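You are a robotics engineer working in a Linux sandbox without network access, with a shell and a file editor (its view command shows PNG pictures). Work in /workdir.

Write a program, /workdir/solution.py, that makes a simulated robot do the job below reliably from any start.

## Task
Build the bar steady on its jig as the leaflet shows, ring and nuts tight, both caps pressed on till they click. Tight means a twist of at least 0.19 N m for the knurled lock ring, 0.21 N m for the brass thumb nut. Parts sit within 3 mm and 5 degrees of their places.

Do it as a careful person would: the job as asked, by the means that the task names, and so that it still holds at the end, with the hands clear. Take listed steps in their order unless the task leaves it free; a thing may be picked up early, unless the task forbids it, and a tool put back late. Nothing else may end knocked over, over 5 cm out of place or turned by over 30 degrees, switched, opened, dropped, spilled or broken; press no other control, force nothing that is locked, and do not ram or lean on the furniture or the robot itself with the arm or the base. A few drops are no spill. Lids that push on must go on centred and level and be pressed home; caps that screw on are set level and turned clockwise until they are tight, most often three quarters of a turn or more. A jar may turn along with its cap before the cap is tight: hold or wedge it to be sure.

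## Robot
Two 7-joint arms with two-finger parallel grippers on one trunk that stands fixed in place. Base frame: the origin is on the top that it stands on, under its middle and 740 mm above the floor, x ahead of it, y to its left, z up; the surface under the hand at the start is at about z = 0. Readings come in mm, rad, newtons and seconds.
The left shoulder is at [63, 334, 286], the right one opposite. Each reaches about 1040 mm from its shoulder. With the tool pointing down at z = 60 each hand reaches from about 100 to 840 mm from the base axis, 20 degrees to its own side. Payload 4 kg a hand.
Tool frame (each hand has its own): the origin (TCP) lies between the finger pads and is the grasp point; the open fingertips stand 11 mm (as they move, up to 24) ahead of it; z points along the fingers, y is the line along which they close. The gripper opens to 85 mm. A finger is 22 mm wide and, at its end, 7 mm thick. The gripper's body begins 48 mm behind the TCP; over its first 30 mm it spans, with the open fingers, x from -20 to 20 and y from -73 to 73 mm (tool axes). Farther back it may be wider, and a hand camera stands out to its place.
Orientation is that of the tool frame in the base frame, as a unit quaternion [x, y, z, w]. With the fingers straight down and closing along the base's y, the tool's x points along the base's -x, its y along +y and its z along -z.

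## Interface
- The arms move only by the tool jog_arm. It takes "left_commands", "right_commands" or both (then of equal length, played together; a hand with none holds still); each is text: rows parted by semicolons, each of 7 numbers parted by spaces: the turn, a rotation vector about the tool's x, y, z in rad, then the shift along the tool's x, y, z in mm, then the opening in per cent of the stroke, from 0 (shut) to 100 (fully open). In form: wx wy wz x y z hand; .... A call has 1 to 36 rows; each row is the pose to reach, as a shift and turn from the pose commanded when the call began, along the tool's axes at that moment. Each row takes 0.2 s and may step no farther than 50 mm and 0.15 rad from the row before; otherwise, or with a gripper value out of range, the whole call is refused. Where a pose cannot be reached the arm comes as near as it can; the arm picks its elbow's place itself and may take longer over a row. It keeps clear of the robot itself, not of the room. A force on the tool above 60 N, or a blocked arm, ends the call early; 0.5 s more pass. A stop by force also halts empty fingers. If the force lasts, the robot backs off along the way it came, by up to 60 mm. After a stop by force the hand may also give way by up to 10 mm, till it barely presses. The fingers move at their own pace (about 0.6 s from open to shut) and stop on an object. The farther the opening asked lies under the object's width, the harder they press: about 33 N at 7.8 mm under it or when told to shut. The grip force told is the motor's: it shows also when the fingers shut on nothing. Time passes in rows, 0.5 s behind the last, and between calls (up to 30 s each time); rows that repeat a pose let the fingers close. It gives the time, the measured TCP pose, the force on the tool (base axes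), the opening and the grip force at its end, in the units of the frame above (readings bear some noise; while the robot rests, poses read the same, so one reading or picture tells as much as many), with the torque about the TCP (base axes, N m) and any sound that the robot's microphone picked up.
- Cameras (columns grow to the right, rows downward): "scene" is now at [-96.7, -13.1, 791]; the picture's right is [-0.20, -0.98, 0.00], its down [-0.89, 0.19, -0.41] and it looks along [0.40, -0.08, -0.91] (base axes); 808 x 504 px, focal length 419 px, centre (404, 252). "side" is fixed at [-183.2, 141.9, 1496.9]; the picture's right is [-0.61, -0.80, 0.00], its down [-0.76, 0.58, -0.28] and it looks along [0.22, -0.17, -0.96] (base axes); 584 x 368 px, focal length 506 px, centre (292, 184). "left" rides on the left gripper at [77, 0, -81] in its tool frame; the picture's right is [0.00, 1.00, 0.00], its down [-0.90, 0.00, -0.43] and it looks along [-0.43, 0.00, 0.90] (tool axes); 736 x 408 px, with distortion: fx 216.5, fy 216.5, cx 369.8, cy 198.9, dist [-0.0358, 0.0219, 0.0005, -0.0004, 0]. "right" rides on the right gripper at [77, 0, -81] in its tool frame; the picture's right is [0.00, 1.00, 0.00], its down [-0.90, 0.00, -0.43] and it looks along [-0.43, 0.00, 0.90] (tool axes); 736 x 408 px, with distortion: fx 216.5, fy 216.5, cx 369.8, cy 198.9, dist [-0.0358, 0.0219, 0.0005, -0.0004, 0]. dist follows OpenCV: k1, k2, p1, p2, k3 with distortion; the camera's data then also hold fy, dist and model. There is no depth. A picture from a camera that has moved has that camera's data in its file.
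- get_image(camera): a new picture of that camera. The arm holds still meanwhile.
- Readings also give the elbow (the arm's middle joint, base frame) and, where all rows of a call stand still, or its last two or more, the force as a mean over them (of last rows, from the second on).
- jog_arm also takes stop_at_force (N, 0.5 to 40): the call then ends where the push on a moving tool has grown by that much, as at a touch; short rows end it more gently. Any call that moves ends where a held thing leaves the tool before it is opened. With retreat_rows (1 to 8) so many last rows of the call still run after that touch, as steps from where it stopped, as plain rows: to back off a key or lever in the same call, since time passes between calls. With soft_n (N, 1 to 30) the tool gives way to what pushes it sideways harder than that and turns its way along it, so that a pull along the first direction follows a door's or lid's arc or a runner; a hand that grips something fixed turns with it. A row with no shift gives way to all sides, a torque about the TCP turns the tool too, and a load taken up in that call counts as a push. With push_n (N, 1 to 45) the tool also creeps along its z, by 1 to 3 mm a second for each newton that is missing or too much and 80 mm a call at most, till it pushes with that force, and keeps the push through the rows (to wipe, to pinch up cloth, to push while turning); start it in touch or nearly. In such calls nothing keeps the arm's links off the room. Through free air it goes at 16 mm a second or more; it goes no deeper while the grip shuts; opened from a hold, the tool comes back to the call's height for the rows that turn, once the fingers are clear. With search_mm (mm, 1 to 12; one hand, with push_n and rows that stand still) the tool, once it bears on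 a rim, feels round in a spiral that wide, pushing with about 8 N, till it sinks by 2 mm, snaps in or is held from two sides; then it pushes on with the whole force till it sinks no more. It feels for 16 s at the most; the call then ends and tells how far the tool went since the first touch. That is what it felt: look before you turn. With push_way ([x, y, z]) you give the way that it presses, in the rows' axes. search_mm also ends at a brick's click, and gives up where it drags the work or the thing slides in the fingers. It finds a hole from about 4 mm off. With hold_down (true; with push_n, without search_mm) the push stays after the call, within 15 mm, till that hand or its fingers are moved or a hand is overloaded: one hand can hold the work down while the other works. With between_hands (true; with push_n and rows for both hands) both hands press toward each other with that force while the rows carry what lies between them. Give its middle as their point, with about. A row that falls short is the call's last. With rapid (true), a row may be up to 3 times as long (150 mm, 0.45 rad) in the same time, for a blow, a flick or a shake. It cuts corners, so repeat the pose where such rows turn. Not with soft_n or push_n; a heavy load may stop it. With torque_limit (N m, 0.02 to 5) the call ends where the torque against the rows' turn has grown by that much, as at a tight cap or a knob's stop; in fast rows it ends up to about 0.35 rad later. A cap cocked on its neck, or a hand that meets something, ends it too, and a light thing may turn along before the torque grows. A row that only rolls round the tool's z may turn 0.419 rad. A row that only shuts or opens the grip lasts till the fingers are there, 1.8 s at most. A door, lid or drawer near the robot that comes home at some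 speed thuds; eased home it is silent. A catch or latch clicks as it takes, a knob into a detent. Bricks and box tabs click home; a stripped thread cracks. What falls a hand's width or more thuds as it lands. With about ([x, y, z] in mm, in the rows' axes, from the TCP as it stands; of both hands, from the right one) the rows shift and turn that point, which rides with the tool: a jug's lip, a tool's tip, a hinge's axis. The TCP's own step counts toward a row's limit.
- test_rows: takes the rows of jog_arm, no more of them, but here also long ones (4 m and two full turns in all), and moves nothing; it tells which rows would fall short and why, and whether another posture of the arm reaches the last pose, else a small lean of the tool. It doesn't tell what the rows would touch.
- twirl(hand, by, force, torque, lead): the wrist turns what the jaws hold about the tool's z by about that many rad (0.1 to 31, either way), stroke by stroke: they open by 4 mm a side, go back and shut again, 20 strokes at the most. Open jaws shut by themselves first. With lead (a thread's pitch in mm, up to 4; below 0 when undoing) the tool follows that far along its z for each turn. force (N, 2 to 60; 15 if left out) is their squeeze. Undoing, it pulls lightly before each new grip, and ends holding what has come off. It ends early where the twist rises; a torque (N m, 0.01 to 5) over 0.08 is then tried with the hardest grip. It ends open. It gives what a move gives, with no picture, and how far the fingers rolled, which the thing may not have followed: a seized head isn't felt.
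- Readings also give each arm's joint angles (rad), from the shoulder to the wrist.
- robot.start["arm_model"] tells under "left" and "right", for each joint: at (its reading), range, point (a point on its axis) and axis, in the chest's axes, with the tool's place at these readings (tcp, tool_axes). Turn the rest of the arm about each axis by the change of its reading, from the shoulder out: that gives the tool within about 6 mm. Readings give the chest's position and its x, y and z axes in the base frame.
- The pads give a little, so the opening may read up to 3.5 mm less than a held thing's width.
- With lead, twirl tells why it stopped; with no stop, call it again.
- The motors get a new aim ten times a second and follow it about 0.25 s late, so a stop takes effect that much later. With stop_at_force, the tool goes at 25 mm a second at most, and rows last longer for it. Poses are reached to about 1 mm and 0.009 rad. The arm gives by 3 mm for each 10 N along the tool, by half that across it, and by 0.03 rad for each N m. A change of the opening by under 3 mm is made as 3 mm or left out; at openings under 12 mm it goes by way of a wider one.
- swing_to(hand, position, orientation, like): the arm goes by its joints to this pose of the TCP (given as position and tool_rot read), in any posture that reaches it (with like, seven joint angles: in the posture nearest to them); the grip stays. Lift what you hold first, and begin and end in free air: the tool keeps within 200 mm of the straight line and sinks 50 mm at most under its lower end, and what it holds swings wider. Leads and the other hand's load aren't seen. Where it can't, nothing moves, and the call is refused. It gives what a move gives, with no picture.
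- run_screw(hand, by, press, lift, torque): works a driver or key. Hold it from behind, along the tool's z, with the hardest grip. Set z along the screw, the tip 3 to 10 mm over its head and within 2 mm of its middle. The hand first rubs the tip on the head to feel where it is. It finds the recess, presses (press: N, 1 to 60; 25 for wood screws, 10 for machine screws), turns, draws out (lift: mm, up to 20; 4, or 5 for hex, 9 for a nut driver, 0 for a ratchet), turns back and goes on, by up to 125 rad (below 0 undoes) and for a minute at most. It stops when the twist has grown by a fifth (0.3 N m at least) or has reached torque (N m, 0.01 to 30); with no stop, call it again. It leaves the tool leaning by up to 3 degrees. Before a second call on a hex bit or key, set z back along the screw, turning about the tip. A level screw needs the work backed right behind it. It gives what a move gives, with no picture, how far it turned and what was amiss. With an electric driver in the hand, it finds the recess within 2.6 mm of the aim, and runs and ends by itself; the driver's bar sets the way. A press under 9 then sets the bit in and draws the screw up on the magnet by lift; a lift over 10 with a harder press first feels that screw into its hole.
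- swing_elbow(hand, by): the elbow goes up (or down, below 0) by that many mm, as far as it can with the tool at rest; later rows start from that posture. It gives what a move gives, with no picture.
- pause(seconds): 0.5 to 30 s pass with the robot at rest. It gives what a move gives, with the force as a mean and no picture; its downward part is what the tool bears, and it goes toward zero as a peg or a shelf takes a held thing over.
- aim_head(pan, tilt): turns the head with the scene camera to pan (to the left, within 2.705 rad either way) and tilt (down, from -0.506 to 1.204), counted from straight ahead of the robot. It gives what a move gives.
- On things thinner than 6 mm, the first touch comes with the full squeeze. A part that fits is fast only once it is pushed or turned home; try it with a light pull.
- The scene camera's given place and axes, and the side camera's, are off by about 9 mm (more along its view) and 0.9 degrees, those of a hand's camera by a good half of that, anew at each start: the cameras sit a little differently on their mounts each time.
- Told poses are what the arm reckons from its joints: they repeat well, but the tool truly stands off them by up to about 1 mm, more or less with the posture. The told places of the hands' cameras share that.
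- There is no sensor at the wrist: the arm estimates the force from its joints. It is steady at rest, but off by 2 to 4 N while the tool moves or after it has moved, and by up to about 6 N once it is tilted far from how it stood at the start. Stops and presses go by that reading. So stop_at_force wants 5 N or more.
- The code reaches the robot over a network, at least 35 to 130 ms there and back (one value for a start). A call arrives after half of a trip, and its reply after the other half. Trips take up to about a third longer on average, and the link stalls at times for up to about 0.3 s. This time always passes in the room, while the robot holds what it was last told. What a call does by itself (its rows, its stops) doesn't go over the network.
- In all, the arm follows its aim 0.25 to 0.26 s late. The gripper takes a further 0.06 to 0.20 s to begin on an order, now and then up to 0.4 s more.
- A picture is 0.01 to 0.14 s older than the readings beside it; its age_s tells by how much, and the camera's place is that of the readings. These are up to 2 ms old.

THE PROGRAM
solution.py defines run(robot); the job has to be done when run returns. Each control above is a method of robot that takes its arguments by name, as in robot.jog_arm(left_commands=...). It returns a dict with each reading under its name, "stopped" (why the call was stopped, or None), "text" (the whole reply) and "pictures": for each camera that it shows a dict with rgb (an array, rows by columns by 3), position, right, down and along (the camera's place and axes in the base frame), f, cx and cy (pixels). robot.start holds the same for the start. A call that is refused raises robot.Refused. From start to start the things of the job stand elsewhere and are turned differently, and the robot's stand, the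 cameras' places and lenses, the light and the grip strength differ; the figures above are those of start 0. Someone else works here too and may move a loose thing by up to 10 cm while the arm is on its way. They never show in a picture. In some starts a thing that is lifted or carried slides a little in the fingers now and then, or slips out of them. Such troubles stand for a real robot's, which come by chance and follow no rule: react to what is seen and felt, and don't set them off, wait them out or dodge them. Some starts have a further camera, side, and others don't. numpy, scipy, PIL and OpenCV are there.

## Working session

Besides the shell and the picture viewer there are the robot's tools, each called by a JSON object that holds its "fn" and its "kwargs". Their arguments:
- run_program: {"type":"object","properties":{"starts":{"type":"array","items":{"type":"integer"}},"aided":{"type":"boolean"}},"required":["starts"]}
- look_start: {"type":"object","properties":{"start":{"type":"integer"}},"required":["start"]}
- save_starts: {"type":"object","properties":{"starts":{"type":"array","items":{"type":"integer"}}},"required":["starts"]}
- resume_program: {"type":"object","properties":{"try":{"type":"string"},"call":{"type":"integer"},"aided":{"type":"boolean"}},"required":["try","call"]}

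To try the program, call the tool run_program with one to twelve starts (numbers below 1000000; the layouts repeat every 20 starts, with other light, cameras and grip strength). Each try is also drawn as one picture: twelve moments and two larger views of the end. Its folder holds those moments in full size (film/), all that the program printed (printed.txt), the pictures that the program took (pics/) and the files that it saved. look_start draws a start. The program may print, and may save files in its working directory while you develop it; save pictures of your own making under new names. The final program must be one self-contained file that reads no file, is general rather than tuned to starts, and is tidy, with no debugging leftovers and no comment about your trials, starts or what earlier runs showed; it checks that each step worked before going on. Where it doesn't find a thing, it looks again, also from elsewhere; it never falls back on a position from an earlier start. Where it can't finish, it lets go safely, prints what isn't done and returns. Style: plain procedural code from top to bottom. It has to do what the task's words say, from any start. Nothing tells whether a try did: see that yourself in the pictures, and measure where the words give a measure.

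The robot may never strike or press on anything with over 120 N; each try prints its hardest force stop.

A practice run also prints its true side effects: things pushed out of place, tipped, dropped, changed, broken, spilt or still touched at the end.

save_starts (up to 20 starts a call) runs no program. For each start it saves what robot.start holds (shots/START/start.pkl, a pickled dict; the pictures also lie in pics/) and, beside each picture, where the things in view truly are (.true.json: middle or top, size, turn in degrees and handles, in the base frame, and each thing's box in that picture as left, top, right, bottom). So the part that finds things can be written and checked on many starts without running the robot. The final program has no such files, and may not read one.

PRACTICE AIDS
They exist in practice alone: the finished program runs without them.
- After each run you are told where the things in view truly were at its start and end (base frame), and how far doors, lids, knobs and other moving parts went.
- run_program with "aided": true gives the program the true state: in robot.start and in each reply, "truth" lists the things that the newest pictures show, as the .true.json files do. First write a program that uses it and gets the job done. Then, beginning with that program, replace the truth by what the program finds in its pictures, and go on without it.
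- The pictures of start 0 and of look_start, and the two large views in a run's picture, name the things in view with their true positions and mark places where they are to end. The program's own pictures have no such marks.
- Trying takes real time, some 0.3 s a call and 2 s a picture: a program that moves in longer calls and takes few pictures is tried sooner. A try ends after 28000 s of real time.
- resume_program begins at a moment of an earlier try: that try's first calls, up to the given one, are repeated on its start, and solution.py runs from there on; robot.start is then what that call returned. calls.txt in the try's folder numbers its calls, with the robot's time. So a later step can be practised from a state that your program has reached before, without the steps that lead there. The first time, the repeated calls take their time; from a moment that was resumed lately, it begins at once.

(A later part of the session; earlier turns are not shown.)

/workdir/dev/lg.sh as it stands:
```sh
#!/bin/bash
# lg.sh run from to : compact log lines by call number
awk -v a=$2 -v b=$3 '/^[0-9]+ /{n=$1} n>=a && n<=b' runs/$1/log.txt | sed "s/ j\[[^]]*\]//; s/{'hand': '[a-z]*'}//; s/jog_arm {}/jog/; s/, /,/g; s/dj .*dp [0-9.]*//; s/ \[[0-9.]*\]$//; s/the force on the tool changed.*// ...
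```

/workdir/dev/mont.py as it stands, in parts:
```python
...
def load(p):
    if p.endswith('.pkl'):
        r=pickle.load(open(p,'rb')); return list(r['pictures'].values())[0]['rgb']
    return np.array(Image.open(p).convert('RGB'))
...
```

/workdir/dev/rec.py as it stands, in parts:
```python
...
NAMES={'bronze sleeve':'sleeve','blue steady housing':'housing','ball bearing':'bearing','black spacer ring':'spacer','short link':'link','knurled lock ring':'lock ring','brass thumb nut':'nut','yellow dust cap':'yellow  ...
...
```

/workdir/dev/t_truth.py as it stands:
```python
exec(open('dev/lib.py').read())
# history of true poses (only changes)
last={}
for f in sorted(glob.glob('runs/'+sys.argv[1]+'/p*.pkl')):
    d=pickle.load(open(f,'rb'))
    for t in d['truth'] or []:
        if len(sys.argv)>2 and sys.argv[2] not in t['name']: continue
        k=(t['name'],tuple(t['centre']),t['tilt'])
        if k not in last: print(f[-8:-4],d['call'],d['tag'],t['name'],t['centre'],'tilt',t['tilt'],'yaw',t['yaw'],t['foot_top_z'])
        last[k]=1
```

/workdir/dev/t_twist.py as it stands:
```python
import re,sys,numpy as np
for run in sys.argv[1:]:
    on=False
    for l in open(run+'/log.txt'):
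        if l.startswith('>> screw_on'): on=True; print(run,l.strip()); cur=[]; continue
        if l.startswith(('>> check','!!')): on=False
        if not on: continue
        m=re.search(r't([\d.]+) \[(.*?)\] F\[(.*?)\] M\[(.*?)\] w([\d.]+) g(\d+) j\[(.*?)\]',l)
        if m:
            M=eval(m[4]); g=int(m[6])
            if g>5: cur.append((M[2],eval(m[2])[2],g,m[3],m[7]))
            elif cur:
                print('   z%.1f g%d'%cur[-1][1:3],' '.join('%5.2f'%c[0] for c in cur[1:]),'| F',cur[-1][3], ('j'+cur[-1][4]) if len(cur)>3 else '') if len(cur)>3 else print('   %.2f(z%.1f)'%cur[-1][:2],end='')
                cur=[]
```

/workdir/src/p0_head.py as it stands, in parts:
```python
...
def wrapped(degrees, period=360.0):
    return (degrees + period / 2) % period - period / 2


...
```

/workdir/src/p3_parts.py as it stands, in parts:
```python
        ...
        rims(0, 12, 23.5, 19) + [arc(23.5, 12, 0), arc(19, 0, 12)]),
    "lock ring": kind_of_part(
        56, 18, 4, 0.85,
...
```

```bash
cd /workdir; for s in 4 11 12 13; do echo == $s; python3 dev/t_truth.py 020_start$s | awk '{ if ($0 !~ / tilt 0 / && $0 !~ / tilt 1 / && $0 !~ / tilt 2 /) print }' | cut -c1-150; done; echo; python3 dev/t_truth.py 020_start4 nut | cut -c1-150
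```

```text
== 4
p079 678 look_for nut brass thumb nut [510.0, -472.0, 8.0] tilt 180 yaw 68.0 [0.0, 16.0]
p084 693 pick_up  nut brass thumb nut [510.0, -473.0, 8.0] tilt 180 yaw 68.0 [0.0, 16.0]
p086 715 pick_up  nut brass thumb nut [336.0, 37.0, 8.0] tilt 180 yaw 147.0 [0.0, 16.0]
p090 731 measure left brass thumb nut [223.0, -216.0, 62.0] tilt 180 yaw -117.0 [54.0, 70.0]
p091 742 come_close  nut brass thumb nut [71.0, -151.0, 8.0] tilt 180 yaw -132.0 [0.0, 16.0]
p095 761 pick_up  nut brass thumb nut [71.0, -152.0, 8.0] tilt 180 yaw -132.0 [0.0, 16.0]
p096 766 measure left brass thumb nut [222.0, -217.0, 61.0] tilt 179 yaw -79.0 [53.0, 69.0]
p097 924 look_for nut brass thumb nut [228.0, -215.0, 38.0] tilt 180 yaw 27.0 [30.0, 46.0]
== 11
== 12
p042 142 measure left blue steady housing [323.0, -104.0, 124.0] tilt 7 yaw -86.0 [86.0, 161.0]
p043 150 check housing left blue steady housing [324.0, -108.0, 41.0] tilt 5 yaw -88.0 [7.0, 75.0]
p056 251 look_for bearing ball bearing [317.0, -115.0, 79.0] tilt 63 yaw -44.0 [53.0, 105.0]
p070 305 measure right blue steady housing [325.0, -108.0, 41.0] tilt 5 yaw -89.0 [7.0, 75.0]
p070 305 measure right ball bearing [318.0, -115.0, 79.0] tilt 63 yaw -44.0 [53.0, 105.0]
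p071 313 measure right bronze sleeve [311.0, -104.0, 48.0] tilt 3 yaw -180.0 [12.0, 84.0]
p071 313 measure right ball bearing [320.0, -111.0, 79.0] tilt 65 yaw -49.0 [53.0, 104.0]
p071 313 measure right ball bearing [311.0, -105.0, 118.0] tilt 13 yaw -92.0 [105.0, 132.0]
== 13
p088 455 come_close  nut brass thumb nut [343.0, -92.0, 16.0] tilt 126 yaw 45.0 [-4.0, 36.0]
p131 836 come_close  nut brass thumb nut [-191.0, 100.0, 8.0] tilt 180 yaw -83.0 [0.0, 16.0]
p136 858 pick_up  nut brass thumb nut [-192.0, 100.0, 8.0] tilt 180 yaw -84.0 [0.0, 16.0]
p137 865 look_for nut brass thumb nut [-36.0, 276.0, 8.0] tilt 180 yaw -4.0 [0.0, 16.0]
p142 888 come_close  nut brass thumb nut [39.0, 113.0, 8.0] tilt 180 yaw 67.0 [0.0, 16.0]

p000 0 start brass thumb nut [41.0, -222.0, 8.0] tilt 0 yaw -30.0 [0.0, 16.0]
p000 0 start brass thumb nut [87.0, -424.0, 8.0] tilt 0 yaw 10.0 [0.0, 16.0]
p000 0 start brass thumb nut [389.0, -303.0, 8.0] tilt 0 yaw 114.0 [0.0, 16.0]
p068 404 pick_up  nut brass thumb nut [389.0, -303.0, 8.0] tilt 1 yaw 114.0 [0.0, 17.0]
p069 408 measure right brass thumb nut [332.0, -155.0, 61.0] tilt 1 yaw -158.0 [53.0, 69.0]
p070 514 check nut right brass thumb nut [332.0, -155.0, 38.0] tilt 0 yaw -117.0 [30.0, 46.0]
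p072 526 pick_up  nut brass thumb nut [41.0, -222.0, 8.0] tilt 1 yaw -30.0 [0.0, 16.0]
p073 535 come_close  nut brass thumb nut [74.0, -151.0, 8.0] tilt 0 yaw -24.0 [0.0, 16.0]
p074 542 pick_up  nut brass thumb nut [74.0, -151.0, 8.0] tilt 1 yaw -24.0 [0.0, 16.0]
p075 546 measure left brass thumb nut [226.0, -93.0, 61.0] tilt 1 yaw -67.0 [53.0, 69.0]
p076 660 check nut left brass thumb nut [227.0, -94.0, 38.0] tilt 0 yaw -24.0 [30.0, 46.0]
p079 678 look_for nut brass thumb nut [510.0, -472.0, 8.0] tilt 180 yaw 68.0 [0.0, 16.0]
p084 693 pick_up  nut brass thumb nut [510.0, -473.0, 8.0] tilt 180 yaw 68.0 [0.0, 16.0]
p086 715 pick_up  nut brass thumb nut [336.0, 37.0, 8.0] tilt 180 yaw 147.0 [0.0, 16.0]
p090 731 measure left brass thumb nut [223.0, -216.0, 62.0] tilt 180 yaw -117.0 [54.0, 70.0]
p091 742 come_close  nut brass thumb nut [71.0, -151.0, 8.0] tilt 180 yaw -132.0 [0.0, 16.0]
p095 761 pick_up  nut brass thumb nut [71.0, -152.0, 8.0] tilt 180 yaw -132.0 [0.0, 16.0]
p096 766 measure left brass thumb nut [222.0, -217.0, 61.0] tilt 179 yaw -79.0 [53.0, 69.0]
p097 924 look_for nut brass thumb nut [228.0, -215.0, 38.0] tilt 180 yaw 27.0 [30.0, 46.0]
```

```bash
cd /workdir; for s in 4 5 6 7 8 9 10 13 14 18; do echo == $s; grep "## twist" runs/020_start$s/log.txt | sed 's/## twist //; s/lock ring/ring/; s/turns=//; s/twist=//; s/free=//' | tr '\n' ';' | cut -c1-900; echo; done
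```

```text
== 4
ring 3.67 0.3 -0.05;nut 5.96 0.15 -0.03;nut 5.96 0.06 0.17;nut 6.42 0.14 0.17;nut 5.96 -0.03 0.09;nut 6.42 -0.03 0.09;nut 6.87 0.02 0.09;nut 7.33 -0.02 0.09;nut 7.79 -0.03 0.09;nut 8.25 -0.07 0.09;nut 8.71 -0.06 0.09;

== 5
ring 3.67 0.2 -0.03;nut 5.96 0.21 0.11;nut 5.96 0.22 -0.01;nut 5.96 0.08 0.11;nut 6.42 0.06 0.11;nut 6.87 0.07 0.11;nut 7.33 0.11 0.11;nut 7.79 0.14 0.11;

== 6
ring 3.67 0.24 0.05;nut 5.96 0.13 0.04;nut 5.96 0.13 0.0;

== 7
ring 3.67 0.26 0.15;nut 5.96 0.19 0.16;nut 5.96 0.23 0.14;nut 5.96 0.18 0.09;

== 8
ring 3.67 0.28 0.02;nut 5.96 0.15 0.1;nut 5.96 0.14 0.03;nut 5.96 0.25 0.1;

== 9
ring 3.67 0.37 0.04;nut 5.96 0.23 0.0;nut 5.96 0.14 0.03;nut 5.96 0.19 0.01;

== 10
ring 3.67 0.06 0.07;ring 4.12 0.18 0.07;nut 5.96 0.05 0.04;nut 6.42 0.05 0.04;nut 6.87 0.07 0.04;nut 7.33 0.08 0.04;nut 7.79 0.09 0.04;nut 8.25 0.12 0.04;nut 5.96 0.08 -0.13;nut 6.42 0.08 -0.13;nut 6.87 0.08 -0.13;nut 7.33 0.06 -0.13;nut 7.79 0.07 -0.13;nut 8.25 0.07 -0.13;nut 8.71 0.07 -0.13;nut 5.96 0.01 -0.1;nut 6.42 0.01 -0.1;nut 6.87 0.02 -0.1;nut 7.33 0.02 -0.1;nut 7.79 0.02 -0.1;nut 8.25 -0.01 -0.1;nut 8.71 -0.02 -0.1;

== 13
ring 3.67 0.31 0.15;nut 5.96 0.13 0.04;nut 5.96 0.08 0.03;nut 6.42 0.09 0.03;nut 6.87 0.12 0.03;nut 7.33 0.13 0.03;

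== 14
ring 3.67 0.36 0.02;nut 5.96 0.17 0.05;nut 5.96 0.23 0.05;nut 5.96 0.16 0.05;

== 18
ring 3.67 0.26 -0.14;
```

```bash
cd /workdir; dev/lg.sh 020_start13 446 452 170; echo; dev/lg.sh 020_start13 857 862 170; echo; dev/lg.sh 020_start12 242 247 170; echo; dev/lg.sh 020_start4 669 675 170; echo; grep -B4 "held thing" runs/019_start2/log.txt | sed "s/ j\[[^]]*\]//; s/{'hand': '[a-z]*'}//; s/jog_arm {}/jog/; s/, /,/g; s/dj .*dp [0-9.]*//" | cut -c1-150; python3 dev/t_truth.py 020_start13 nut | cut -c1-150
```

```text
446 jog_arm {'stop_at_force': 7} l t761.3 [265.6,-133.3,27.0] F[-0.7,-1.7,1.7] M[0.37,-0.16,0.17] w50.1 g0
447 jog l t763.0 [265.4,-133.1,26.8] F[-0.2,-2.0,0.3] M[0.52,-0.19,0.22] w27.9 g34
448 get_image {'camera': 'left'} p087 pick_up  nut
## grip nut shift=0.52 share=0.91 tilt=0.0
449 jog l t764.2 [265.2,-133.1,117.6] F[0.0,-0.9,1.0] M[0.4,-0.19,0.28] w27.9 g34
>> put_on nut  left h-30 t0 c2.1 s165
450 swing_to  l t765.7 [307.9,-62.8,133.6] F[-0.5,-2.1,2.4] M[0.45,-0.11,0.16] w0.0 g28  {'stopped': 'stopped (left hand): the held thing left the tool; the commanded pos
!! put_on: the left arm was stopped on its way: stopped (left hand): the held thing left the tool; the commanded pose is now the measured one
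!! do_step: the left arm was stopped on its way: stopped (left hand): the held thing left the tool; the commanded pose is now the measured one
451 jog l t766.9 [306.3,-64.6,132.9] F[-0.2,-0.2,1.9] M[0.28,0.05,0.19] w14.0 g0
>> do_step nut 
>> pick_up  nut right h63 t0 c0.0 s
>> come_close  nut right h63 t0 c0.0 s
452 swing_to  l t771.6 [410.1,483.0,285.5] F[1.1,-2.1,1.4] M[0.5,0.14,0.17] w14.0 g0 

857 jog l t1486.1 [-194.1,100.0,26.8] F[-1.1,-2.1,1.3] M[0.51,-0.23,0.32] w27.6 g34
858 get_image {'camera': 'left'} p136 pick_up  nut
## grip nut shift=-0.41 share=0.53 tilt=0.0
859 jog l t1487.5 [-193.8,100.4,117.2] F[-0.1,-0.8,-0.7] M[0.41,0.05,0.18] w27.6 g34
>> put_on nut  left h-30 t0 c2.1 s165
860 swing_to  l t1491.8 [-42.1,228.5,162.2] F[-0.2,-0.2,0.6] M[0.15,0.0,0.31] w0.0 g24  {'stopped': 'stopped (left hand): the held thing left the tool; the commanded pose
!! put_on: the left arm was stopped on its way: stopped (left hand): the held thing left the tool; the commanded pose is now the measured one
!! do_step: the left arm was stopped on its way: stopped (left hand): the held thing left the tool; the commanded pose is now the measured one
861 jog l t1492.8 [-42.1,228.6,162.1] F[-0.1,-0.3,0.6] M[0.15,0.01,0.32] w14.0 g0
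>> do_step nut 
>> look_for nut 
862 swing_to  l t1498.7 [277.5,275.6,267.7] F[-1.8,-1.9,0.3] M[0.46,-0.29,0.27] w14.0 g0 

242 jog_arm {'stop_at_force': 7} l t514.0 [75.2,-126.4,26.3] F[-0.7,-0.5,-0.4] M[-0.12,-0.2,0.04] w69.1 g0
243 jog l t515.7 [74.4,-126.7,26.4] F[-0.6,-0.2,-0.1] M[-0.15,-0.19,0.0] w46.8 g24
244 get_image {'camera': 'left'} p055 pick_up  bearing
## grip bearing shift=-0.51 share=0.72 tilt=0.0
245 jog l t517.1 [75.3,-125.7,116.8] F[1.1,0.2,-1.7] M[-0.17,0.17,-0.11] w46.8 g24
>> put_on bearing  left h270 t0 c2.8 s
246 swing_to  l t519.6 [311.2,-104.0,174.4] F[1.0,-1.3,0.4] M[0.1,0.21,-0.02] w0.0 g20  {'stopped': 'stopped (left hand): the held thing left the tool; the commanded pose
!! put_on: the left arm was stopped on its way: stopped (left hand): the held thing left the tool; the commanded pose is now the measured one
!! do_step: the left arm was stopped on its way: stopped (left hand): the held thing left the tool; the commanded pose is now the measured one
247 jog l t520.6 [311.1,-104.0,174.5] F[1.1,-1.2,0.3] M[0.09,0.21,-0.02] w13.9 g0
>> do_step bearing 
>> look_for bearing 

669 jog_arm {'stop_at_force': 7} r t1029.8 [92.9,-433.7,27.9] F[-0.8,1.8,-0.8] M[-0.12,0.02,0.0] w49.6 g0
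670 jog r t1031.0 [93.8,-434.6,27.7] F[-1.2,1.1,-0.9] M[-0.11,0.02,-0.03] w28.1 g42
671 get_image {'camera': 'right'} p078 pick_up  nut
## grip nut shift=-0.63 share=0.91 tilt=-30.0
672 jog r t1032.3 [115.6,-473.8,105.9] F[0.6,0.3,-2.4] M[0.12,0.29,0.11] w28.1 g41
>> set_down  
673 swing_to  r t1034.8 [277.1,-655.9,280.4] F[-0.2,2.6,-1.8] M[-0.27,0.14,-0.09] w28.1 g42 
674 swing_to  r t1037.5 [454.4,-453.6,296.7] F[-0.7,0.5,-1.2] M[-0.02,0.08,-0.09] w0.0 g32  {'stopped': 'stopped (right hand): the held thing left the tool; the commanded
!! set_down: the right arm was stopped on its way: stopped (right hand): the held thing left the tool; the commanded pose is now the measured one
!! do_step: the right arm was stopped on its way: stopped (right hand): the held thing left the tool; the commanded pose is now the measured one
675 jog r t1038.5 [453.6,-455.2,296.6] F[0.2,1.8,-0.4] M[-0.2,0.22,-0.1] w14.0 g0
>> do_step nut 
>> look_for nut 

62 jog r t148.4 [471.6,227.2,121.6] F[-0.2,-0.3,-2.3] M[0.07,-0.06,-0.08] w80.3 g0 [0.6]
63 jog_arm {'stop_at_force': 7} r t151.7 [471.6,227.1,54.8] F[-0.2,1.7,-0.7] M[-0.3,-0.1,0.05] w80.0 g0 [1.7]
64 jog_arm {'stop_at_force': 7} r t152.7 [472.1,226.4,47.2] F[0.0,2.0,-0.7] M[-0.2,0.11,0.11] w80.0 g0 [1.0]
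65 jog r t154.3 [471.3,226.7,47.6] F[0.5,2.6,-1.3] M[-0.36,0.01,-0.04] w57.6 g36 [1.4]
66 jog r t155.7 [471.3,227.1,139.6] F[1.7,0.8,0.0] M[-0.06,0.19,-0.07] w0.0 g29 {'stopped': 'stopped in row 3 (right hand): the held thing left the to
--
542 jog_arm {'stop_at_force': 7} r t875.2 [96.4,-515.6,27.1] F[0.4,1.5,0.5] M[-0.38,-0.13,0.05] w50.4 g0 [0.8]
543 jog r t876.4 [96.1,-515.7,26.9] F[0.3,2.1,-0.1] M[-0.34,0.08,0.1] w27.6 g36 [1.4]
544 jog r t877.6 [101.3,-538.4,114.5] F[2.2,2.5,-1.4] M[-0.32,0.28,0.03] w27.6 g36 [1.9]
>> set_down  
545 swing_to  r t880.1 [273.0,-553.7,183.2] F[-0.3,1.6,-0.1] M[-0.31,0.03,-0.16] w0.0 g29  {'stopped': 'stopped (right hand): the held thing left the 
!! set_down: the right arm was stopped on its way: stopped (right hand): the held thing left the tool; the commanded pose is now the measured one
!! do_step: the right arm was stopped on its way: stopped (right hand): the held thing left the tool; the commanded pose is now the measured one
p000 0 start brass thumb nut [191.0, -3.0, 8.0] tilt 0 yaw -46.0 [0.0, 16.0]
p000 0 start brass thumb nut [267.0, -133.0, 8.0] tilt 0 yaw 81.0 [0.0, 16.0]
p000 0 start brass thumb nut [10.0, 135.0, 8.0] tilt 0 yaw 147.0 [0.0, 16.0]
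p087 448 pick_up  nut brass thumb nut [266.0, -133.0, 8.0] tilt 0 yaw 81.0 [0.0, 16.0]
p088 455 come_close  nut brass thumb nut [343.0, -92.0, 16.0] tilt 126 yaw 45.0 [-4.0, 36.0]
p089 462 pick_up  nut brass thumb nut [192.0, -3.0, 8.0] tilt 1 yaw -46.0 [0.0, 17.0]
p090 466 measure right brass thumb nut [337.0, 79.0, 61.0] tilt 1 yaw -19.0 [52.0, 69.0]
p091 572 check nut right brass thumb nut [337.0, 80.0, 38.0] tilt 0 yaw 27.0 [30.0, 46.0]
p093 582 pick_up  nut brass thumb nut [10.0, 135.0, 8.0] tilt 1 yaw 148.0 [0.0, 16.0]
p094 587 measure right brass thumb nut [306.0, 196.0, 61.0] tilt 1 yaw -129.0 [53.0, 69.0]
p095 717 check nut right brass thumb nut [306.0, 197.0, 38.0] tilt 0 yaw -82.0 [30.0, 46.0]
p131 836 come_close  nut brass thumb nut [-191.0, 100.0, 8.0] tilt 180 yaw -83.0 [0.0, 16.0]
p136 858 pick_up  nut brass thumb nut [-192.0, 100.0, 8.0] tilt 180 yaw -84.0 [0.0, 16.0]
p137 865 look_for nut brass thumb nut [-36.0, 276.0, 8.0] tilt 180 yaw -4.0 [0.0, 16.0]
p142 888 come_close  nut brass thumb nut [39.0, 113.0, 8.0] tilt 180 yaw 67.0 [0.0, 16.0]
```

```bash
cd /workdir; cat > dev/t_turns.py <<'EOF'
exec(open('dev/lib.py').read())
import re
for run in sys.argv[1:]:
    D=[pickle.load(open(f,'rb')) for f in sorted(glob.glob(run+'/p*.pkl'))]
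    g=[float(x) for x in re.findall(r' w2[6-9]\.\d g(\d+)',open(run+'/log.txt').read())]
    out=[]; m=None
    for d in D:
        if not d['truth']: continue
        k=d['state']['held'].kind if d['state']['held'] else None
        if d['tag'].startswith('measure') and k in('nut','lock ring'):
            P=np.array(d['now'][d['cam']+'_position']); T=[t for t in d['truth'] if NAMES.get(t['name'])==k]
            t=min(T,key=lambda t:np.linalg.norm(np.array(t['centre'])[:2]-P[:2])); m=(k,t)
        elif m and not d['tag'].startswith('measure'):
            T=[t for t in d['truth'] if t['name']==m[1]['name'] and np.linalg.norm(np.array(t['centre'])[:2]-m[1]['centre'][:2])<8]
            if T:
                out.append('%s %d'%(m[0][:4],wrapped(m[1]['yaw']-T[0]['yaw']-(1728 if m[0]=='nut' else 960)))); m=None
    print(run[-8:],'grip',np.median([x for x in g if x>15]) if g else None,out)
EOF
python3 dev/t_turns.py runs/020_start{4,5,6,7,8,9,10,13,14,18} runs/019_start{1,3}; python3 dev/t_twist.py runs/020_start10 | cut -c1-400
```

```text
0_start4 grip 42.0 ['lock 121', 'nut 31', 'nut 29', 'nut -34']
0_start5 grip 41.0 ['lock 120', 'nut 26', 'nut 26', 'nut 29']
0_start6 grip 32.0 ['lock 120', 'nut 30', 'nut 25']
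0_start7 grip 44.0 ['lock 120', 'nut 32', 'nut 28', 'nut 33']
0_start8 grip 40.0 ['lock 121', 'nut 31', 'nut 35', 'nut 29']
0_start9 grip 42.0 ['lock 120', 'nut 33', 'nut 34', 'nut 28']
_start10 grip 22.0 ['lock 121', 'nut 26', 'nut 23', 'nut 166']
_start13 grip 34.0 ['lock 121', 'nut 26', 'nut 25']
_start14 grip 37.0 ['lock 121', 'nut 28', 'nut 24', 'nut 27']
_start18 grip None ['lock 121']
9_start1 grip 30.0 ['lock 121', 'nut 26', 'nut 29', 'nut -3']
9_start3 grip 38.0 ['lock 120', 'nut 37', 'nut -27', 'nut 50', 'nut 57', 'nut 61', 'nut 72', 'nut 54']
runs/020_start10 >> screw_on lock ring  left h315 t0 c1.8 s165
   z85.1 g21  0.12  0.22 -0.08 | F -1.1, -0.1, 0.2 j 0.4   1.22 -1.42  1.59  1.23  1.42  1.72
   z83.7 g22  0.07  0.11  0.07  0.07 | F -1.3, 1.0, -0.2 j 0.41  1.22 -1.41  1.59  1.22  1.41  1.72
   z82.6 g21  0.05  0.02  0.03  0.07 | F -0.3, 0.7, 0.6 j 0.4   1.22 -1.41  1.59  1.22  1.41  1.73
   z83.9 g22 -0.01  0.12  0.01  0.07 | F -4.0, 0.7, 1.0 j 0.4   1.22 -1.41  1.59  1.22  1.41  1.73
   z81.7 g22  0.08 -0.03  0.00  0.08 | F -1.3, -0.4, 0.1 j 0.41  1.22 -1.4   1.59  1.22  1.41  1.73
   z81.5 g22  0.02 -0.04  0.03 -0.11 | F -2.6, -0.6, 2.0 j 0.41  1.21 -1.39  1.59  1.21  1.4   1.72
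   z82.7 g22  0.04  0.33 -0.01  0.19 | F -1.1, -1.4, 1.2 j 0.4   1.22 -1.4   1.59  1.21  1.4   1.73
   z82.3 g22  0.48  0.16  0.22  0.28 | F -1.6, -3.9, 1.7 j 0.41  1.22 -1.4   1.58  1.21  1.4   1.74
   z82.0 g22  0.39  0.52  0.25  0.16 | F -1.7, 0.4, 1.8 j 0.41  1.21 -1.39  1.58  1.2   1.4   1.74
runs/020_start10 >> screw_on nut  left h315 t0 c2.0 s165
   z61.2 g22 -0.10  0.04  0.24 | F 1.6, -0.5, -2.6 j 0.36  1.25 -1.33  1.45  1.22  1.38  1.92
   z61.0 g22  0.24  0.01  0.13  0.16 | F -5.4, 0.2, -0.5 j 0.35  1.25 -1.33  1.45  1.21  1.39  1.94
   z59.9 g22  0.09 -0.08  0.12 -0.04 | F -1.2, -1.8, 0.0 j 0.36  1.25 -1.32  1.45  1.22  1.38  1.94
   z59.6 g22 -0.02  0.14  0.26  0.11 | F -2.3, 0.1, 0.4 j 0.36  1.25 -1.32  1.45  1.22  1.37  1.93
   z58.7 g22  0.03 -0.14  0.01 -0.10 | F -1.6, 0.0, -1.1 j 0.36  1.25 -1.32  1.45  1.22  1.37  1.93
   z59.4 g22  0.01  0.06 -0.11  0.10 | F -1.8, -1.4, 0.1 j 0.36  1.25 -1.32  1.46  1.22  1.37  1.93
   z58.0 g22 -0.05 -0.05  0.16 -0.03 | F -1.1, -1.6, 0.4 j 0.38  1.18 -1.21  1.46  1.13  1.28  1.96
   z58.1 g22  0.01 -0.09  0.03  0.04 | F -1.1, -1.1, -0.1 j 0.39  1.17 -1.18  1.45  1.1   1.27  1.98
   z56.7 g22  0.06  0.11 -0.04  0.13 | F -1.5, -1.6, 0.3 j 0.38  1.2  -1.23  1.46  1.14  1.3   1.96
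   z55.3 g22  0.10  0.19  0.10  0.08 | F -1.6, -1.1, 0.1 j 0.38  1.18 -1.2   1.46  1.12  1.27  1.97
   z55.7 g22 -0.01 -0.06  0.10  0.33 | F -1.3, 0.6, 0.4 j 0.37  1.22 -1.26  1.45  1.17  1.33  1.95
   z55.7 g22  0.06 -0.12  0.01  0.19 | F 1.0, -0.3, -1.1 j 0.39  1.17 -1.18  1.46  1.1   1.26  1.98
   z55.9 g22  0.13  0.19  0.10  0.16 | F -0.6, -1.8, -1.4 j 0.37  1.22 -1.27  1.45  1.18  1.33  1.95
   z55.8 g21 -0.01 -0.03  0.11  0.25 | F 0.1, -0.7, -0.1 j 0.36  1.24 -1.29  1.45  1.2   1.35  1.93
   z55.6 g22  0.14  0.06  0.09  0.07 | F -0.5, -0.8, -0.9 j 0.39  1.17 -1.18  1.46  1.11  1.27  1.98
   z55.8 g22  0.00  0.23  0.21  0.30 | F -1.1, -1.8, -0.1 j 0.39  1.17 -1.18  1.46  1.1   1.26  1.97
   z55.9 g22 -0.23  0.11  0.15  0.36 | F -1.5, -1.2, 0.3 j 0.38  1.18 -1.2   1.46  1.12  1.27  1.97
   z55.9 g22  0.11  0.19  0.16  0.29 | F -0.4, -1.9, -0.1 j 0.37  1.22 -1.26  1.45  1.18  1.33  1.94
runs/020_start10 >> screw_on nut  right h75 t0 c2.1 s165
   z61.7 g22 -0.11 -0.16 -0.09 | F 0.0, 0.3, 2.3 j 1.72  0.88  1.25  2.16 -1.07  0.99 -1.4 
   z61.2 g22 -0.23 -0.17 -0.09 -0.10 | F -0.7, -1.1, -1.0 j 1.67  0.8   1.13  2.15 -1.    0.88 -1.47
   z60.3 g22 -0.02  0.00 -0.11 -0.09 | F 1.0, -4.8, 0.8 j 1.67  0.8   1.13  2.15 -1.    0.89 -1.48
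   z59.7 g22 -0.07 -0.10 -0.14 -0.02 | F 1.7, -0.3, 0.1 j 1.66  0.78  1.1   2.16 -1.    0.85 -1.48
   z59.1 g22 -0.23 -0.11 -0.04 -0.12 | F -1.0, -3.3, -1.0 j 1.55  0.69  0.92  2.15 -0.87  0.73 -1.62
   z58.0 g21 -0.13 -0.18 -0.18 -0.21 | F 2.2, -1.4, 0.4 j 1.52  0.67  0.86  2.15 -0.83  0.7  -1.66
   z57.3 g22 -0.30 -0.17 -0.13 -0.25 | F 0.5, 0.8, 2.0 j 1.42  0.62  0.7   2.15 -0.71  0.61 -1.77
   z57.2 g21 -0.19 -0.21 -0.08 -0.03 | F -2.1, -2.4, 1.5 j 1.38  0.6   0.64  2.15 -0.66  0.59 -1.83
   z56.2 g21 -0.14 -0.10 -0.14 -0.15 | F -0.1, 0.5, 0.8 j 1.38  0.61  0.64  2.15 -0.66  0.59 -1.83
   z56.2 g21 -0.37 -0.06 -0.02 -0.02 | F -0.6, -2.7, 1.0 j 1.36  0.6   0.61  2.15 -0.64  0.57 -1.85
   z56.0 g21 -0.07 -0.06  0.03 -0.16 | F 0.5, 0.1, 1.4 j 1.36  0.6   0.61  2.15 -0.64  0.57 -1.85
   z55.9 g21 -0.01  0.01 -0.14 -0.14 | F 1.0, 0.5, 1.0 j 1.3   0.58  0.52  2.15 -0.55  0.54 -1.95
   z56.2 g22  0.01  0.11 -0.11 -0.05 | F 1.6, 0.3, -1.2 j 1.27  0.57  0.49  2.15 -0.53  0.54 -1.96
   z55.8 g22 -0.05  0.07 -0.08 -0.24 | F -0.2, 0.1, 0.0 j 1.28  0.58  0.5   2.15 -0.54  0.54 -1.95
   z55.8 g22  0.08 -0.12 -0.17 -0.03 | F 0.7, 0.6, 0.5 j 1.28  0.58  0.49  2.15 -0.52  0.53 -1.97
   z56.0 g22 -0.03  0.06 -0.07 -0.22 | F 0.2, 1.3, 0.0 j 1.27  0.57  0.47  2.14 -0.51  0.53 -1.99
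   z55.5 g22  0.05 -0.13 -0.05 -0.15 | F 2.4, 2.4, -0.1 j 1.25  0.57  0.45  2.15 -0.51  0.52 -1.98
   z55.6 g22  0.01  0.03 -0.11 -0.14 | F -0.6, -1.3, 1.7 j 1.26  0.57  0.47  2.14 -0.51  0.53 -1.98
   z55.7 g22 -0.11  0.04  0.03 -0.26 | F 1.7, 0.4, -0.5 j 1.25  0.57  0.46  2.14 -0.49  0.53 -2.  
runs/020_start10 >> screw_on nut  right h75 t0 c2.1 s165
   z68.4 g21 -0.31 -0.07 -0.08 | F -2.1, 1.1, 1.5 j 1.75  0.91  1.32  2.15 -1.08  1.05 -1.39
   z68.1 g22 -0.11 -0.05 -0.06 -0.18 | F 1.7, 1.0, 2.4 j 1.67  0.77  1.13  2.15 -0.96  0.88 -1.51
   z68.5 g22 -0.18 -0.04 -0.13 -0.07 | F -0.9, 0.2, 3.0 j 1.65  0.76  1.1   2.14 -0.93  0.86 -1.54
   z66.7 g22  0.00  0.01 -0.13 -0.18 | F 0.3, 0.2, 5.2 j 1.54  0.65  0.88  2.15 -0.79  0.71 -1.69
   z66.1 g21 -0.03 -0.23 -0.16 -0.18 | F -0.6, 0.2, 1.9 j 1.4   0.59  0.68  2.14 -0.65  0.62 -1.83
   z66.4 g22  0.00 -0.21 -0.15 -0.20 | F 0.5, -0.9, 5.8 j 1.37  0.57  0.62  2.14 -0.59  0.6  -1.89
   z65.1 g22 -0.02 -0.14 -0.08 -0.03 | F 1.2, -1.4, 0.4 j 1.39  0.58  0.65  2.15 -0.63  0.6  -1.85
   z65.2 g22  0.09 -0.06 -0.19  0.05 | F -0.1, 0.7, 4.5 j 1.39  0.59  0.66  2.14 -0.63  0.61 -1.86
   z63.6 g22 -0.03  0.06 -0.20 -0.24 | F 1.4, -1.2, 3.1 j 1.42  0.6   0.7   2.15 -0.68  0.62 -1.79
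   z62.8 g22 -0.14 -0.22 -0.28 -0.15 | F -1.1, 0.9, 0.2 j 1.41  0.6   0.68  2.15 -0.66  0.61 -1.82
   z62.4 g22 -0.12  0.03 -0.07 -0.08 | F 2.2, 0.4, -0.5 j 1.39  0.59  0.65  2.15 -0.64  0.6  -1.84
   z62.9 g22  0.02 -0.29 -0.21 -0.05 | F 0.3, 2.6, 0.0 j 1.41  0.6   0.68  2.15 -0.66  0.61 -1.82
   z63.1 g22  0.10 -0.10 -0.16 -0.14 | F 2.9, -0.1, 0.7 j 1.42  0.61  0.7   2.14 -0.68  0.63 -1.8 
   z63.3 g22 -0.01 -0.07 -0.06 -0.11 | F 0.4, 1.3, 1.0 j 1.4   0.59  0.68  2.15 -0.67  0.61 -1.81
   z63.5 g22 -0.04 -0.14 -0.19 -0.09 | F -0.5, -0.2, -0.3 j 1.39  0.59  0.66  2.15 -0.65  0.6  -1.83
   z62.9 g22  0.09 -0.15 -0.19 -0.06 | F 1.6, -1.2, 4.2 j 1.4   0.6   0.68  2.14 -0.66  0.62 -1.82
   z63.3 g22  0.07 -0.05 -0.13 -0.13 | F 1.1, 1.7, 0.0 j 1.42  0.6   0.69  2.14 -0.66  0.62 -1.84
   z62.6 g22 -0.09 -0.16 -0.31 -0.23 | F 1.0, -0.4, 4.4 j 1.39  0.59  0.65  2.15 -0.65  0.59 -1.83
   z62.8 g22  0.01 -0.12 -0.23 -0.13 | F 1.3, -2.3, 1.5 j 1.43  0.61  0.71  2.14 -0.68  0.64 -1.81
```

```bash
cd /workdir; cat dev/e13.py dev/e14.py; for r in 012 013 014; do echo == $r; cut -c1-220 runs/${r}_start0/printed.txt | head -60; done
```

```text
def ny(tag):
    r=shot('left','x'); print(tag,yaws(r,'nut'),yaws(r,'housing'),[t['centre'] for t in r['truth'] if 'nut' in t['name'] and t['centre'][2]>20]); return yaws(r,'nut')[0]
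def qroll(a,grip,step,**kw):
    n=int(np.ceil(abs(a)/step))
    rows=';'.join('0 0 %.4f 0 0 0 %.2f'%(a*k/n,grip) for k in range(1,n+1))
    r=S['robot'].jog_arm(left_commands=rows,**kw)
    p,R,_=S['left']; S['left']=[p,R@Rot.from_rotvec([0,0,a]).as_matrix(),grip]
    if r['stopped'] or kw.get('push_n'): sync('left',r); print(r['stopped'])
    if 'sound' in r['text']: print('SOUND',r['text'][-200:])
    return r
def reset(P,z=54.5):
    move('left',grip=38/.853,quiet=True)
    move('left',[*P,z],down(150),quiet=True)
    move('left',grip=0,hold=1,quiet=True)
    for k in range(12):
        qroll(-0.3,0,0.06)
        r=shot('left','x')
        if yaws(r,'nut')[0]>-15: break
    print('  loosened in',k+1,yaws(r,'nut'))
    move('left',grip=38/.853,quiet=True)
    move('left',[*P,z],down(240),quiet=True)
def run(robot):
    init(robot)
    P=jig(70,-0.8)
    move('left',S['left'][0]*[1,1,0]+[0,0,100],quiet=True)
    move('left',[*P,100],down(150),grip=38/.853,quiet=True)
    move('left',[*P,54.5],step=8,quiet=True)
    for name,step,z,kw in (('fast',0.41,54.5,{}),('mid',0.1,54.5,{}),('slow',0.04,54.5,{}),('high',0.1,62,{}),('rapid',0.44,54.5,dict(rapid=True))):
        reset(P,z)
        move('left',grip=0,hold=1,quiet=True)
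        for k in range(3):
            qroll(1.3,0,step,**kw); ny(name)
        move('left',grip=38/.853,quiet=True); ny(name+' open')
    reset(P)
    for k in range(2):
        r=tw('left',by=2,force=60,torque=1); ny('twirl60')
    release('left',28)
    r=shot('left','nut_t'); truth(r,'nut','housing')
def run(robot):
    init(robot)
    move('left',[400,-50,150],down(180),quiet=True)
    z=grab('left',454,-34,5,14,180,safe=150)
    N=jig(-47.5,0)
    r=shot('left','red_held'); truth(r,'red')
    move('left',[*N,150],down(180),quiet=True)
    move('left',[*N,z+40],quiet=True); r=shot('left','red_hover'); truth(r,'red')
    r=place('left',N,36,18,z,down(180)); r=shot('left','red_on'); truth(r,'red')
    for n in (6,12):
        r=push('left',n); print(r['text'][-300:]); r=shot('left','x'); truth(r,'red')
    r=release('left',14,safe=130); r=shot('left','red_done'); truth(r,'red')
    move('left',grip=0,quiet=True)
    move('left',[*N,48+24.4+5],quiet=True)
    r=move('left',[*N,30+24.4],step=3,stop_at_force=6)
    for n in (10,20,30,40):
        r=push('left',n); r=shot('left','x'); truth(r,'red')
    move('left',[*N,150],quiet=True); r=shot('left','red_done2'); truth(r,'red')
    move('left',[400,300,280],down(60),quiet=True)
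    move('left',[330,560,300],down(60),quiet=True)
    move('right',[450,-450,250],down(180),quiet=True)
    z=grab('right',524,-431,10,27,180)
    r=shot('right','yel_held'); truth(r,'yellow')
    P=jig(0,0)
    move('right',[*P,200],down(180),quiet=True)
    r=place('right',P,84,66,z,down(180)); r=shot('right','yel_on'); truth(r,'yellow')
    for n in (6,12):
        r=push('right',n); r=shot('right','x'); truth(r,'yellow')
    r=release('right',27,safe=170); r=shot('right','yel_done'); truth(r,'yellow')
    move('right',grip=0,quiet=True)
    move('right',[*P,102+24.4+3],quiet=True)
    r=move('right',[*P,85+24.4],step=3,stop_at_force=6)
    for n in (10,20,30,40):
        r=push('right',n); r=shot('right','x'); truth(r,'yellow')
    move('right',[*P,180],quiet=True); r=shot('right','yel_done2'); truth(r,'yellow')
== 012
free+ mean 0.036 0.08 0.04 -0.02 -0.03 0.04 -0.01 0.15 0.16 0.02 0.01 0.05 -0.06 z [311.2, -104.1, 130.1] [-0.2, 0.6, -0.3] 0.0
free- mean 0.005 -0.06 0.01 0.11 -0.15 0.07 0.00 -0.04 0.05 -0.03 0.06 0.02 0.02 z [310.7, -104.2, 129.8] [0.5, 2.3, 1.0] 0.0
[ 311.64 -104.66   83.7 ] l [311.5, -104.5, 84.0] F [0.1, 0.9, 3.1] M [-0.16, -0.02, 0.06] w 55.9 32.7 t 648.0 {}
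ring+ mean 0.445 0.34(198:[96.0]) 0.22(196:[95.0]) 0.37(194:[95.0]) 0.67(192:[95.0]) 0.70(190:[95.0]) 0.53(187:[95.0]) 0.46(184:[95.0]) 0.35(182:[95.0]) 0.30(180:[95.0]) 0.40(178:[95.0]) 0.63(176:[95.0]) 0.60(174:[95.0])
ring+ mean 0.457 0.43 0.43 0.36 0.71(130:[95.0]) 0.26 0.82 0.23 0.42(96:[95.0]) z [311.8, -105.1, 83.9] [-0.9, 0.6, -1.1] 32.8
ring- mean -0.125 -0.18(96:[96.0]) -0.34(98:[98.0]) -0.31(101:[100.0]) -0.32(103:[103.0]) -0.24(105:[105.0]) -0.20(108:[107.0]) -0.16(110:[110.0]) -0.11(112:[112.0]) -0.22(115:[114.0]) -0.11(117:[117.0]) -0.07(120:[119.0
ring+ mean 0.204 0.02 0.08(136:[135.0]) 0.06 0.00(131:[131.0]) -0.01 0.06(127:[126.0]) 0.12 0.10(122:[122.0]) 0.06 0.17(118:[117.0]) 0.27 0.25(113:[113.0]) 0.15 0.24(109:[108.0]) 0.31 0.30(104:[104.0]) 0.29 0.23(100:[99.
[ 311.56 -104.56   83.88] l [311.8, -104.9, 83.9] F [1.1, 1.9, 1.1] M [-0.32, 0.05, 0.07] w 66.0 0.1 t 707.0 {}
   truth bronze sleeve [312.0, -105.0, 47.0] 144.0 0 [12.0, 82.0]
   truth blue steady housing [325.0, -105.0, 37.0] -91.0 0 [12.0, 62.0]
   truth knurled lock ring [312.0, -105.0, 66.0] 95.0 0 [57.0, 75.0]
== 013
[ 381.46 -104.96   54.86] l [381.8, -105.4, 55.0] F [3.1, 3.3, 0.0] M [-0.44, 0.03, 0.01] w 27.6 33.1 t 716.1 {}
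nut- mean -0.081 -0.09 -0.10(114:[-33.0]) -0.20 -0.31(118:[-32.0]) -0.27 -0.17(123:[-32.0]) -0.25 -0.11(128:[-31.0]) -0.12 -0.02(132:[-31.0]) -0.07 -0.20(137:[-31.0]) -0.25 -0.27(141:[-29.0]) -0.23 -0.18(146:[-25.0]) -0.
nut+ mean 0.171 0.06 0.08(197:[26.0]) -0.02 0.09(192:[22.0]) 0.09 0.03(188:[17.0]) 0.19 0.07(183:[12.0]) -0.07 0.06(179:[8.0]) 0.07 0.07(174:[3.0]) 0.02 0.06(169:[-1.0]) 0.04 0.03(165:[-6.0]) 0.10 0.13(160:[-10.0]) 0.15 
nut- mean -0.026 -0.11 -0.17(91:[-32.0]) -0.14 -0.22(96:[-30.0]) -0.23 -0.04(100:[-26.0]) -0.09 -0.12(105:[-21.0]) -0.09 -0.11(110:[-16.0]) -0.03 -0.11(114:[-11.0]) 0.00 -0.01(119:[-7.0]) -0.19 0.04(123:[-2.0]) -0.03 0.0
nut+ mean 0.124 0.01 0.00(174:[48.0]) 0.03 0.01(169:[44.0]) 0.05 0.07(165:[39.0]) 0.00 0.07(160:[35.0]) 0.04 0.03(156:[30.0]) 0.01 0.01(151:[25.0]) 0.01 0.01(147:[21.0]) 0.06 0.13(142:[16.0]) 0.17 0.07(137:[12.0]) 0.15 0
[ 381.66 -105.22   54.94] l [381.4, -106.0, 54.4] F [-1.1, 1.7, 0.7] M [-0.29, -0.32, -0.08] w 38.5 0.1 t 866.9 {}
   truth blue steady housing [325.0, -105.0, 37.0] -90.0 0 [12.0, 62.0]
   truth brass thumb nut [382.0, -106.0, 38.0] -31.0 0 [30.0, 46.0]
   truth brass thumb nut [162.0, -251.0, 8.0] -123.0 0 [0.0, 16.0]
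   truth brass thumb nut [466.0, -473.0, 8.0] 2.0 0 [0.0, 16.0]
== 014
  loosened in 2 [-12.0]
fast [-32.0] [-91.0] [[382.0, -106.0, 38.0]]
fast [-32.0] [-91.0] [[382.0, -106.0, 38.0]]
fast [-32.0] [-91.0] [[382.0, -106.0, 38.0]]
fast open [-33.0] [-91.0] [[382.0, -106.0, 38.0]]
  loosened in 3 [-11.0]
mid [-31.0] [-90.0] [[382.0, -106.0, 38.0]]
mid [-31.0] [-91.0] [[382.0, -106.0, 38.0]]
mid [-32.0] [-91.0] [[382.0, -106.0, 38.0]]
mid open [-32.0] [-91.0] [[382.0, -106.0, 38.0]]
  loosened in 2 [-12.0]
slow [-31.0] [-91.0] [[382.0, -106.0, 38.0]]
slow [-32.0] [-91.0] [[382.0, -106.0, 38.0]]
slow [-33.0] [-91.0] [[382.0, -106.0, 38.0]]
slow open [-33.0] [-91.0] [[382.0, -106.0, 38.0]]
  loosened in 4 [3.0]
high [-32.0] [-91.0] [[382.0, -106.0, 38.0]]
high [-32.0] [-91.0] [[382.0, -106.0, 38.0]]
high [-33.0] [-91.0] [[382.0, -106.0, 38.0]]
high open [-33.0] [-91.0] [[382.0, -106.0, 38.0]]
  loosened in 3 [-13.0]
rapid [-31.0] [-90.0] [[382.0, -106.0, 38.0]]
rapid [-32.0] [-90.0] [[382.0, -106.0, 38.0]]
rapid [-32.0] [-90.0] [[382.0, -106.0, 38.0]]
rapid open [-32.0] [-90.0] [[382.0, -106.0, 38.0]]
  loosened in 3 [-2.0]
twirl l [382.5, -105.0, 54.8] F [1.0, 1.1, -1.0] M [-0.24, 0.07, -0.08] w 41.1 0.1 t 1026.0 {'fingers rolled': 2.007, 'strokes': 2}
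     None
twirl60 [-31.0] [-90.0] [[382.0, -106.0, 38.0]]
twirl l [382.3, -105.4, 54.7] F [1.2, 2.3, -1.4] M [-0.41, 0.03, 0.03] w 41.6 0.0 t 1033.8 {'fingers rolled': 2.007, 'strokes': 2}
     None
twirl60 [-32.0] [-90.0] [[382.0, -106.0, 38.0]]
[ 382.3 -105.4   54.7] l [382.3, -105.4, 54.7] F [1.2, 2.2, -1.5] M [-0.4, 0.06, 0.02] w 37.7 0.1 t 1035.0 {}
   truth blue steady housing [325.0, -105.0, 37.0] -90.0 0 [12.0, 62.0]
   truth brass thumb nut [382.0, -106.0, 38.0] -32.0 0 [30.0, 46.0]
   truth brass thumb nut [162.0, -251.0, 8.0] -123.0 0 [0.0, 16.0]
   truth brass thumb nut [466.0, -473.0, 8.0] 2.0 0 [0.0, 16.0]
```

```bash
cd /workdir; grep -n "come_close\|^!!" runs/020_start6/log.txt | tail -32 | cut -c1-120; echo; dev/lg.sh 020_start11 140 165 190; python3 dev/t_truth.py 020_start11 spacer | cut -c1-150
```

```text
780:!! pick_up: the nut is not where it was seen
781:!! do_step: the nut is not where it was seen
795:>> come_close  nut right h8 t-42 c15.4 s
797:636 get_image {'camera': 'right'} p092 come_close  nut [0.7]
798:!! come_close: the nut is not where it was seen
799:!! pick_up: the nut is not where it was seen
800:!! do_step: the nut is not where it was seen
813:>> come_close  nut right h233 t-42 c16.8 s
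816:648 get_image {'camera': 'right'} p097 come_close  nut [0.8]
817:!! come_close: the nut is not where it was seen
818:!! pick_up: the nut is not where it was seen
819:!! do_step: the nut is not where it was seen
833:>> come_close  nut right h308 t-42 c22.0 s
835:660 get_image {'camera': 'right'} p102 come_close  nut [0.9]
836:!! come_close: the nut is not where it was seen
837:!! pick_up: the nut is not where it was seen
838:!! do_step: the nut is not where it was seen
852:>> come_close  nut right h8 t-42 c23.4 s
854:672 get_image {'camera': 'right'} p107 come_close  nut [0.8]
855:!! come_close: the nut is not where it was seen
856:!! pick_up: the nut is not where it was seen
857:!! do_step: the nut is not where it was seen
870:>> come_close  nut right h233 t-42 c24.7 s
873:684 get_image {'camera': 'right'} p112 come_close  nut [0.8]
874:!! come_close: the nut is not where it was seen
875:!! pick_up: the nut is not where it was seen
876:!! do_step: the nut is not where it was seen
890:>> come_close  nut right h308 t-42 c30.0 s
892:696 get_image {'camera': 'right'} p117 come_close  nut [0.9]
893:!! come_close: the nut is not where it was seen
894:!! pick_up: the nut is not where it was seen
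895:!! do_step: the nut is not where it was seen

140 get_image {'camera': 'right'} p039 check bearing right
## check bearing miss=[ 0.01 -0.01 -0.21 -0.  ] share=0.45
>> do_step spacer 
>> pick_up  spacer right h59 t0 c0.0 s
>> come_close  spacer right h59 t0 c0.0 s
141 swing_to  r t284.7 [278.3,-8.7,116.4] F[-0.7,-1.9,-0.6] M[0.32,-0.08,-0.03] w35.9 g0 
142 get_image {'camera': 'right'} p040 come_close  spacer
143 jog r t286.0 [278.4,-8.8,116.6] F[-0.4,-1.9,-0.4] M[0.32,-0.04,-0.04] w69.2 g0
144 test_rows {} every row is in reach
145 jog r t286.9 [281.3,-3.7,101.4] F[-2.6,-0.7,-0.8] M[0.14,-0.28,0.0] w69.2 g0
146 jog_arm {'stop_at_force': 7} r t290.3 [281.1,-2.5,34.5] F[-2.2,-2.1,0.1] M[0.25,-0.29,0.15] w69.2 g0
147 jog_arm {'stop_at_force': 7} r t291.2 [280.9,-2.8,26.6] F[-1.3,-1.4,-1.5] M[0.13,-0.19,0.01] w69.2 g0
148 jog r t292.9 [281.0,-3.2,26.5] F[-1.4,-2.0,0.8] M[0.18,-0.24,0.12] w46.6 g31
149 get_image {'camera': 'right'} p041 pick_up  spacer
## grip spacer shift=-1.25 share=0.32 tilt=0.0
150 jog r t294.3 [281.0,-3.1,116.9] F[-2.1,0.5,-1.2] M[-0.05,-0.28,-0.02] w46.6 g30
>> put_on spacer  right h30 t0 c2.9 s
151 swing_to  r t296.4 [311.5,-206.0,173.9] F[-3.4,-0.7,-2.1] M[0.02,-0.4,0.01] w46.6 g30 
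152 jog r t297.4 [312.9,-204.5,125.1] F[-3.5,-1.7,1.9] M[0.31,-0.53,0.06] w46.6 g31
>> measure right 
153 get_image {'camera': 'right'} p042 measure right
## measure spacer slide=-11.82 share=0.35 jig=[ 0.18  0.22 -0.18 -0.03]
154 jog r t298.2 [313.5,-204.0,113.3] F[-2.7,-0.9,1.8] M[0.19,-0.38,0.09] w46.6 g30
155 jog_arm {'stop_at_force': 7} r t300.4 [315.2,-203.1,85.0] F[0.1,2.2,-2.3] M[0.11,-0.24,0.04] w46.6 g31 {'stopped': "stopped in row 7 (right hand): 
156 jog_arm {'stop_at_force': 7} r t301.5 [314.7,-203.2,85.2] F[1.1,-0.5,-2.2] M[0.21,-0.29,0.02] w46.6 g31 {'stopped': "stopped in row 2 (right hand): 
## touch spacer miss=[1.66 1.37 1.72] sounds=
157 jog r t302.4 [313.7,-204.7,85.0] F[-1.0,-0.7,-1.3] M[0.1,-0.1,-0.03] w58.1 g0
158 jog r t303.2 [313.3,-204.5,109.5] F[-2.2,-1.6,-1.4] M[0.29,-0.34,0.01] w58.1 g0
159 jog r t304.3 [313.4,-204.4,109.5] F[-1.3,-2.2,-1.2] M[0.28,-0.19,-0.04] w35.9 g0
160 jog_arm {'stop_at_force': 7} r t305.9 [313.3,-204.0,93.7] F[-3.6,-0.1,0.8] M[0.01,-0.3,-0.05] w35.9 g0 {'stopped': "stopped in row 5 (right hand): 
161 jog_arm {'stop_at_force': 7} r t307.0 [313.5,-203.3,93.3] F[-3.3,-0.4,-0.2] M[0.14,-0.48,-0.08] w35.9 g1 {'stopped': "stopped in row 2 (right hand): 
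## tamp spacer miss=8.28
162 jog_arm {'push_n': 15} r t308.1 [313.5,-203.4,92.1] F[-4.7,-0.6,15.7] M[0.22,-0.07,-0.06] w36.6 g3
## tamp spacer miss=7.08
!! do_step: the spacer sticks in the housing's mouth
163 jog r t309.1 [313.6,-204.6,147.3] F[-2.8,-0.6,0.1] M[0.16,-0.44,0.02] w35.9 g0 {'stopped': 'stopped in row 3 (right hand): the held thing left the tool; the commanded pose is now the mea
164 swing_to  r t313.2 [261.3,-545.7,267.3] F[-1.9,-1.2,-1.1] M[0.23,-0.24,-0.02] w35.9 g0 
165 swing_to  r t317.9 [-65.1,-546.6,400.1] F[-1.2,0.0,-0.8] M[0.05,-0.15,0.12] w35.9 g0 
p000 0 start black spacer ring [278.0, -10.0, 6.0] tilt 0 yaw 103.0 [0.0, 12.0]
p041 149 pick_up  spacer black spacer ring [278.0, -9.0, 6.0] tilt 0 yaw 103.0 [0.0, 12.0]
p042 153 measure right black spacer ring [307.0, -208.0, 105.0] tilt 1 yaw 74.0 [98.0, 111.0]
```

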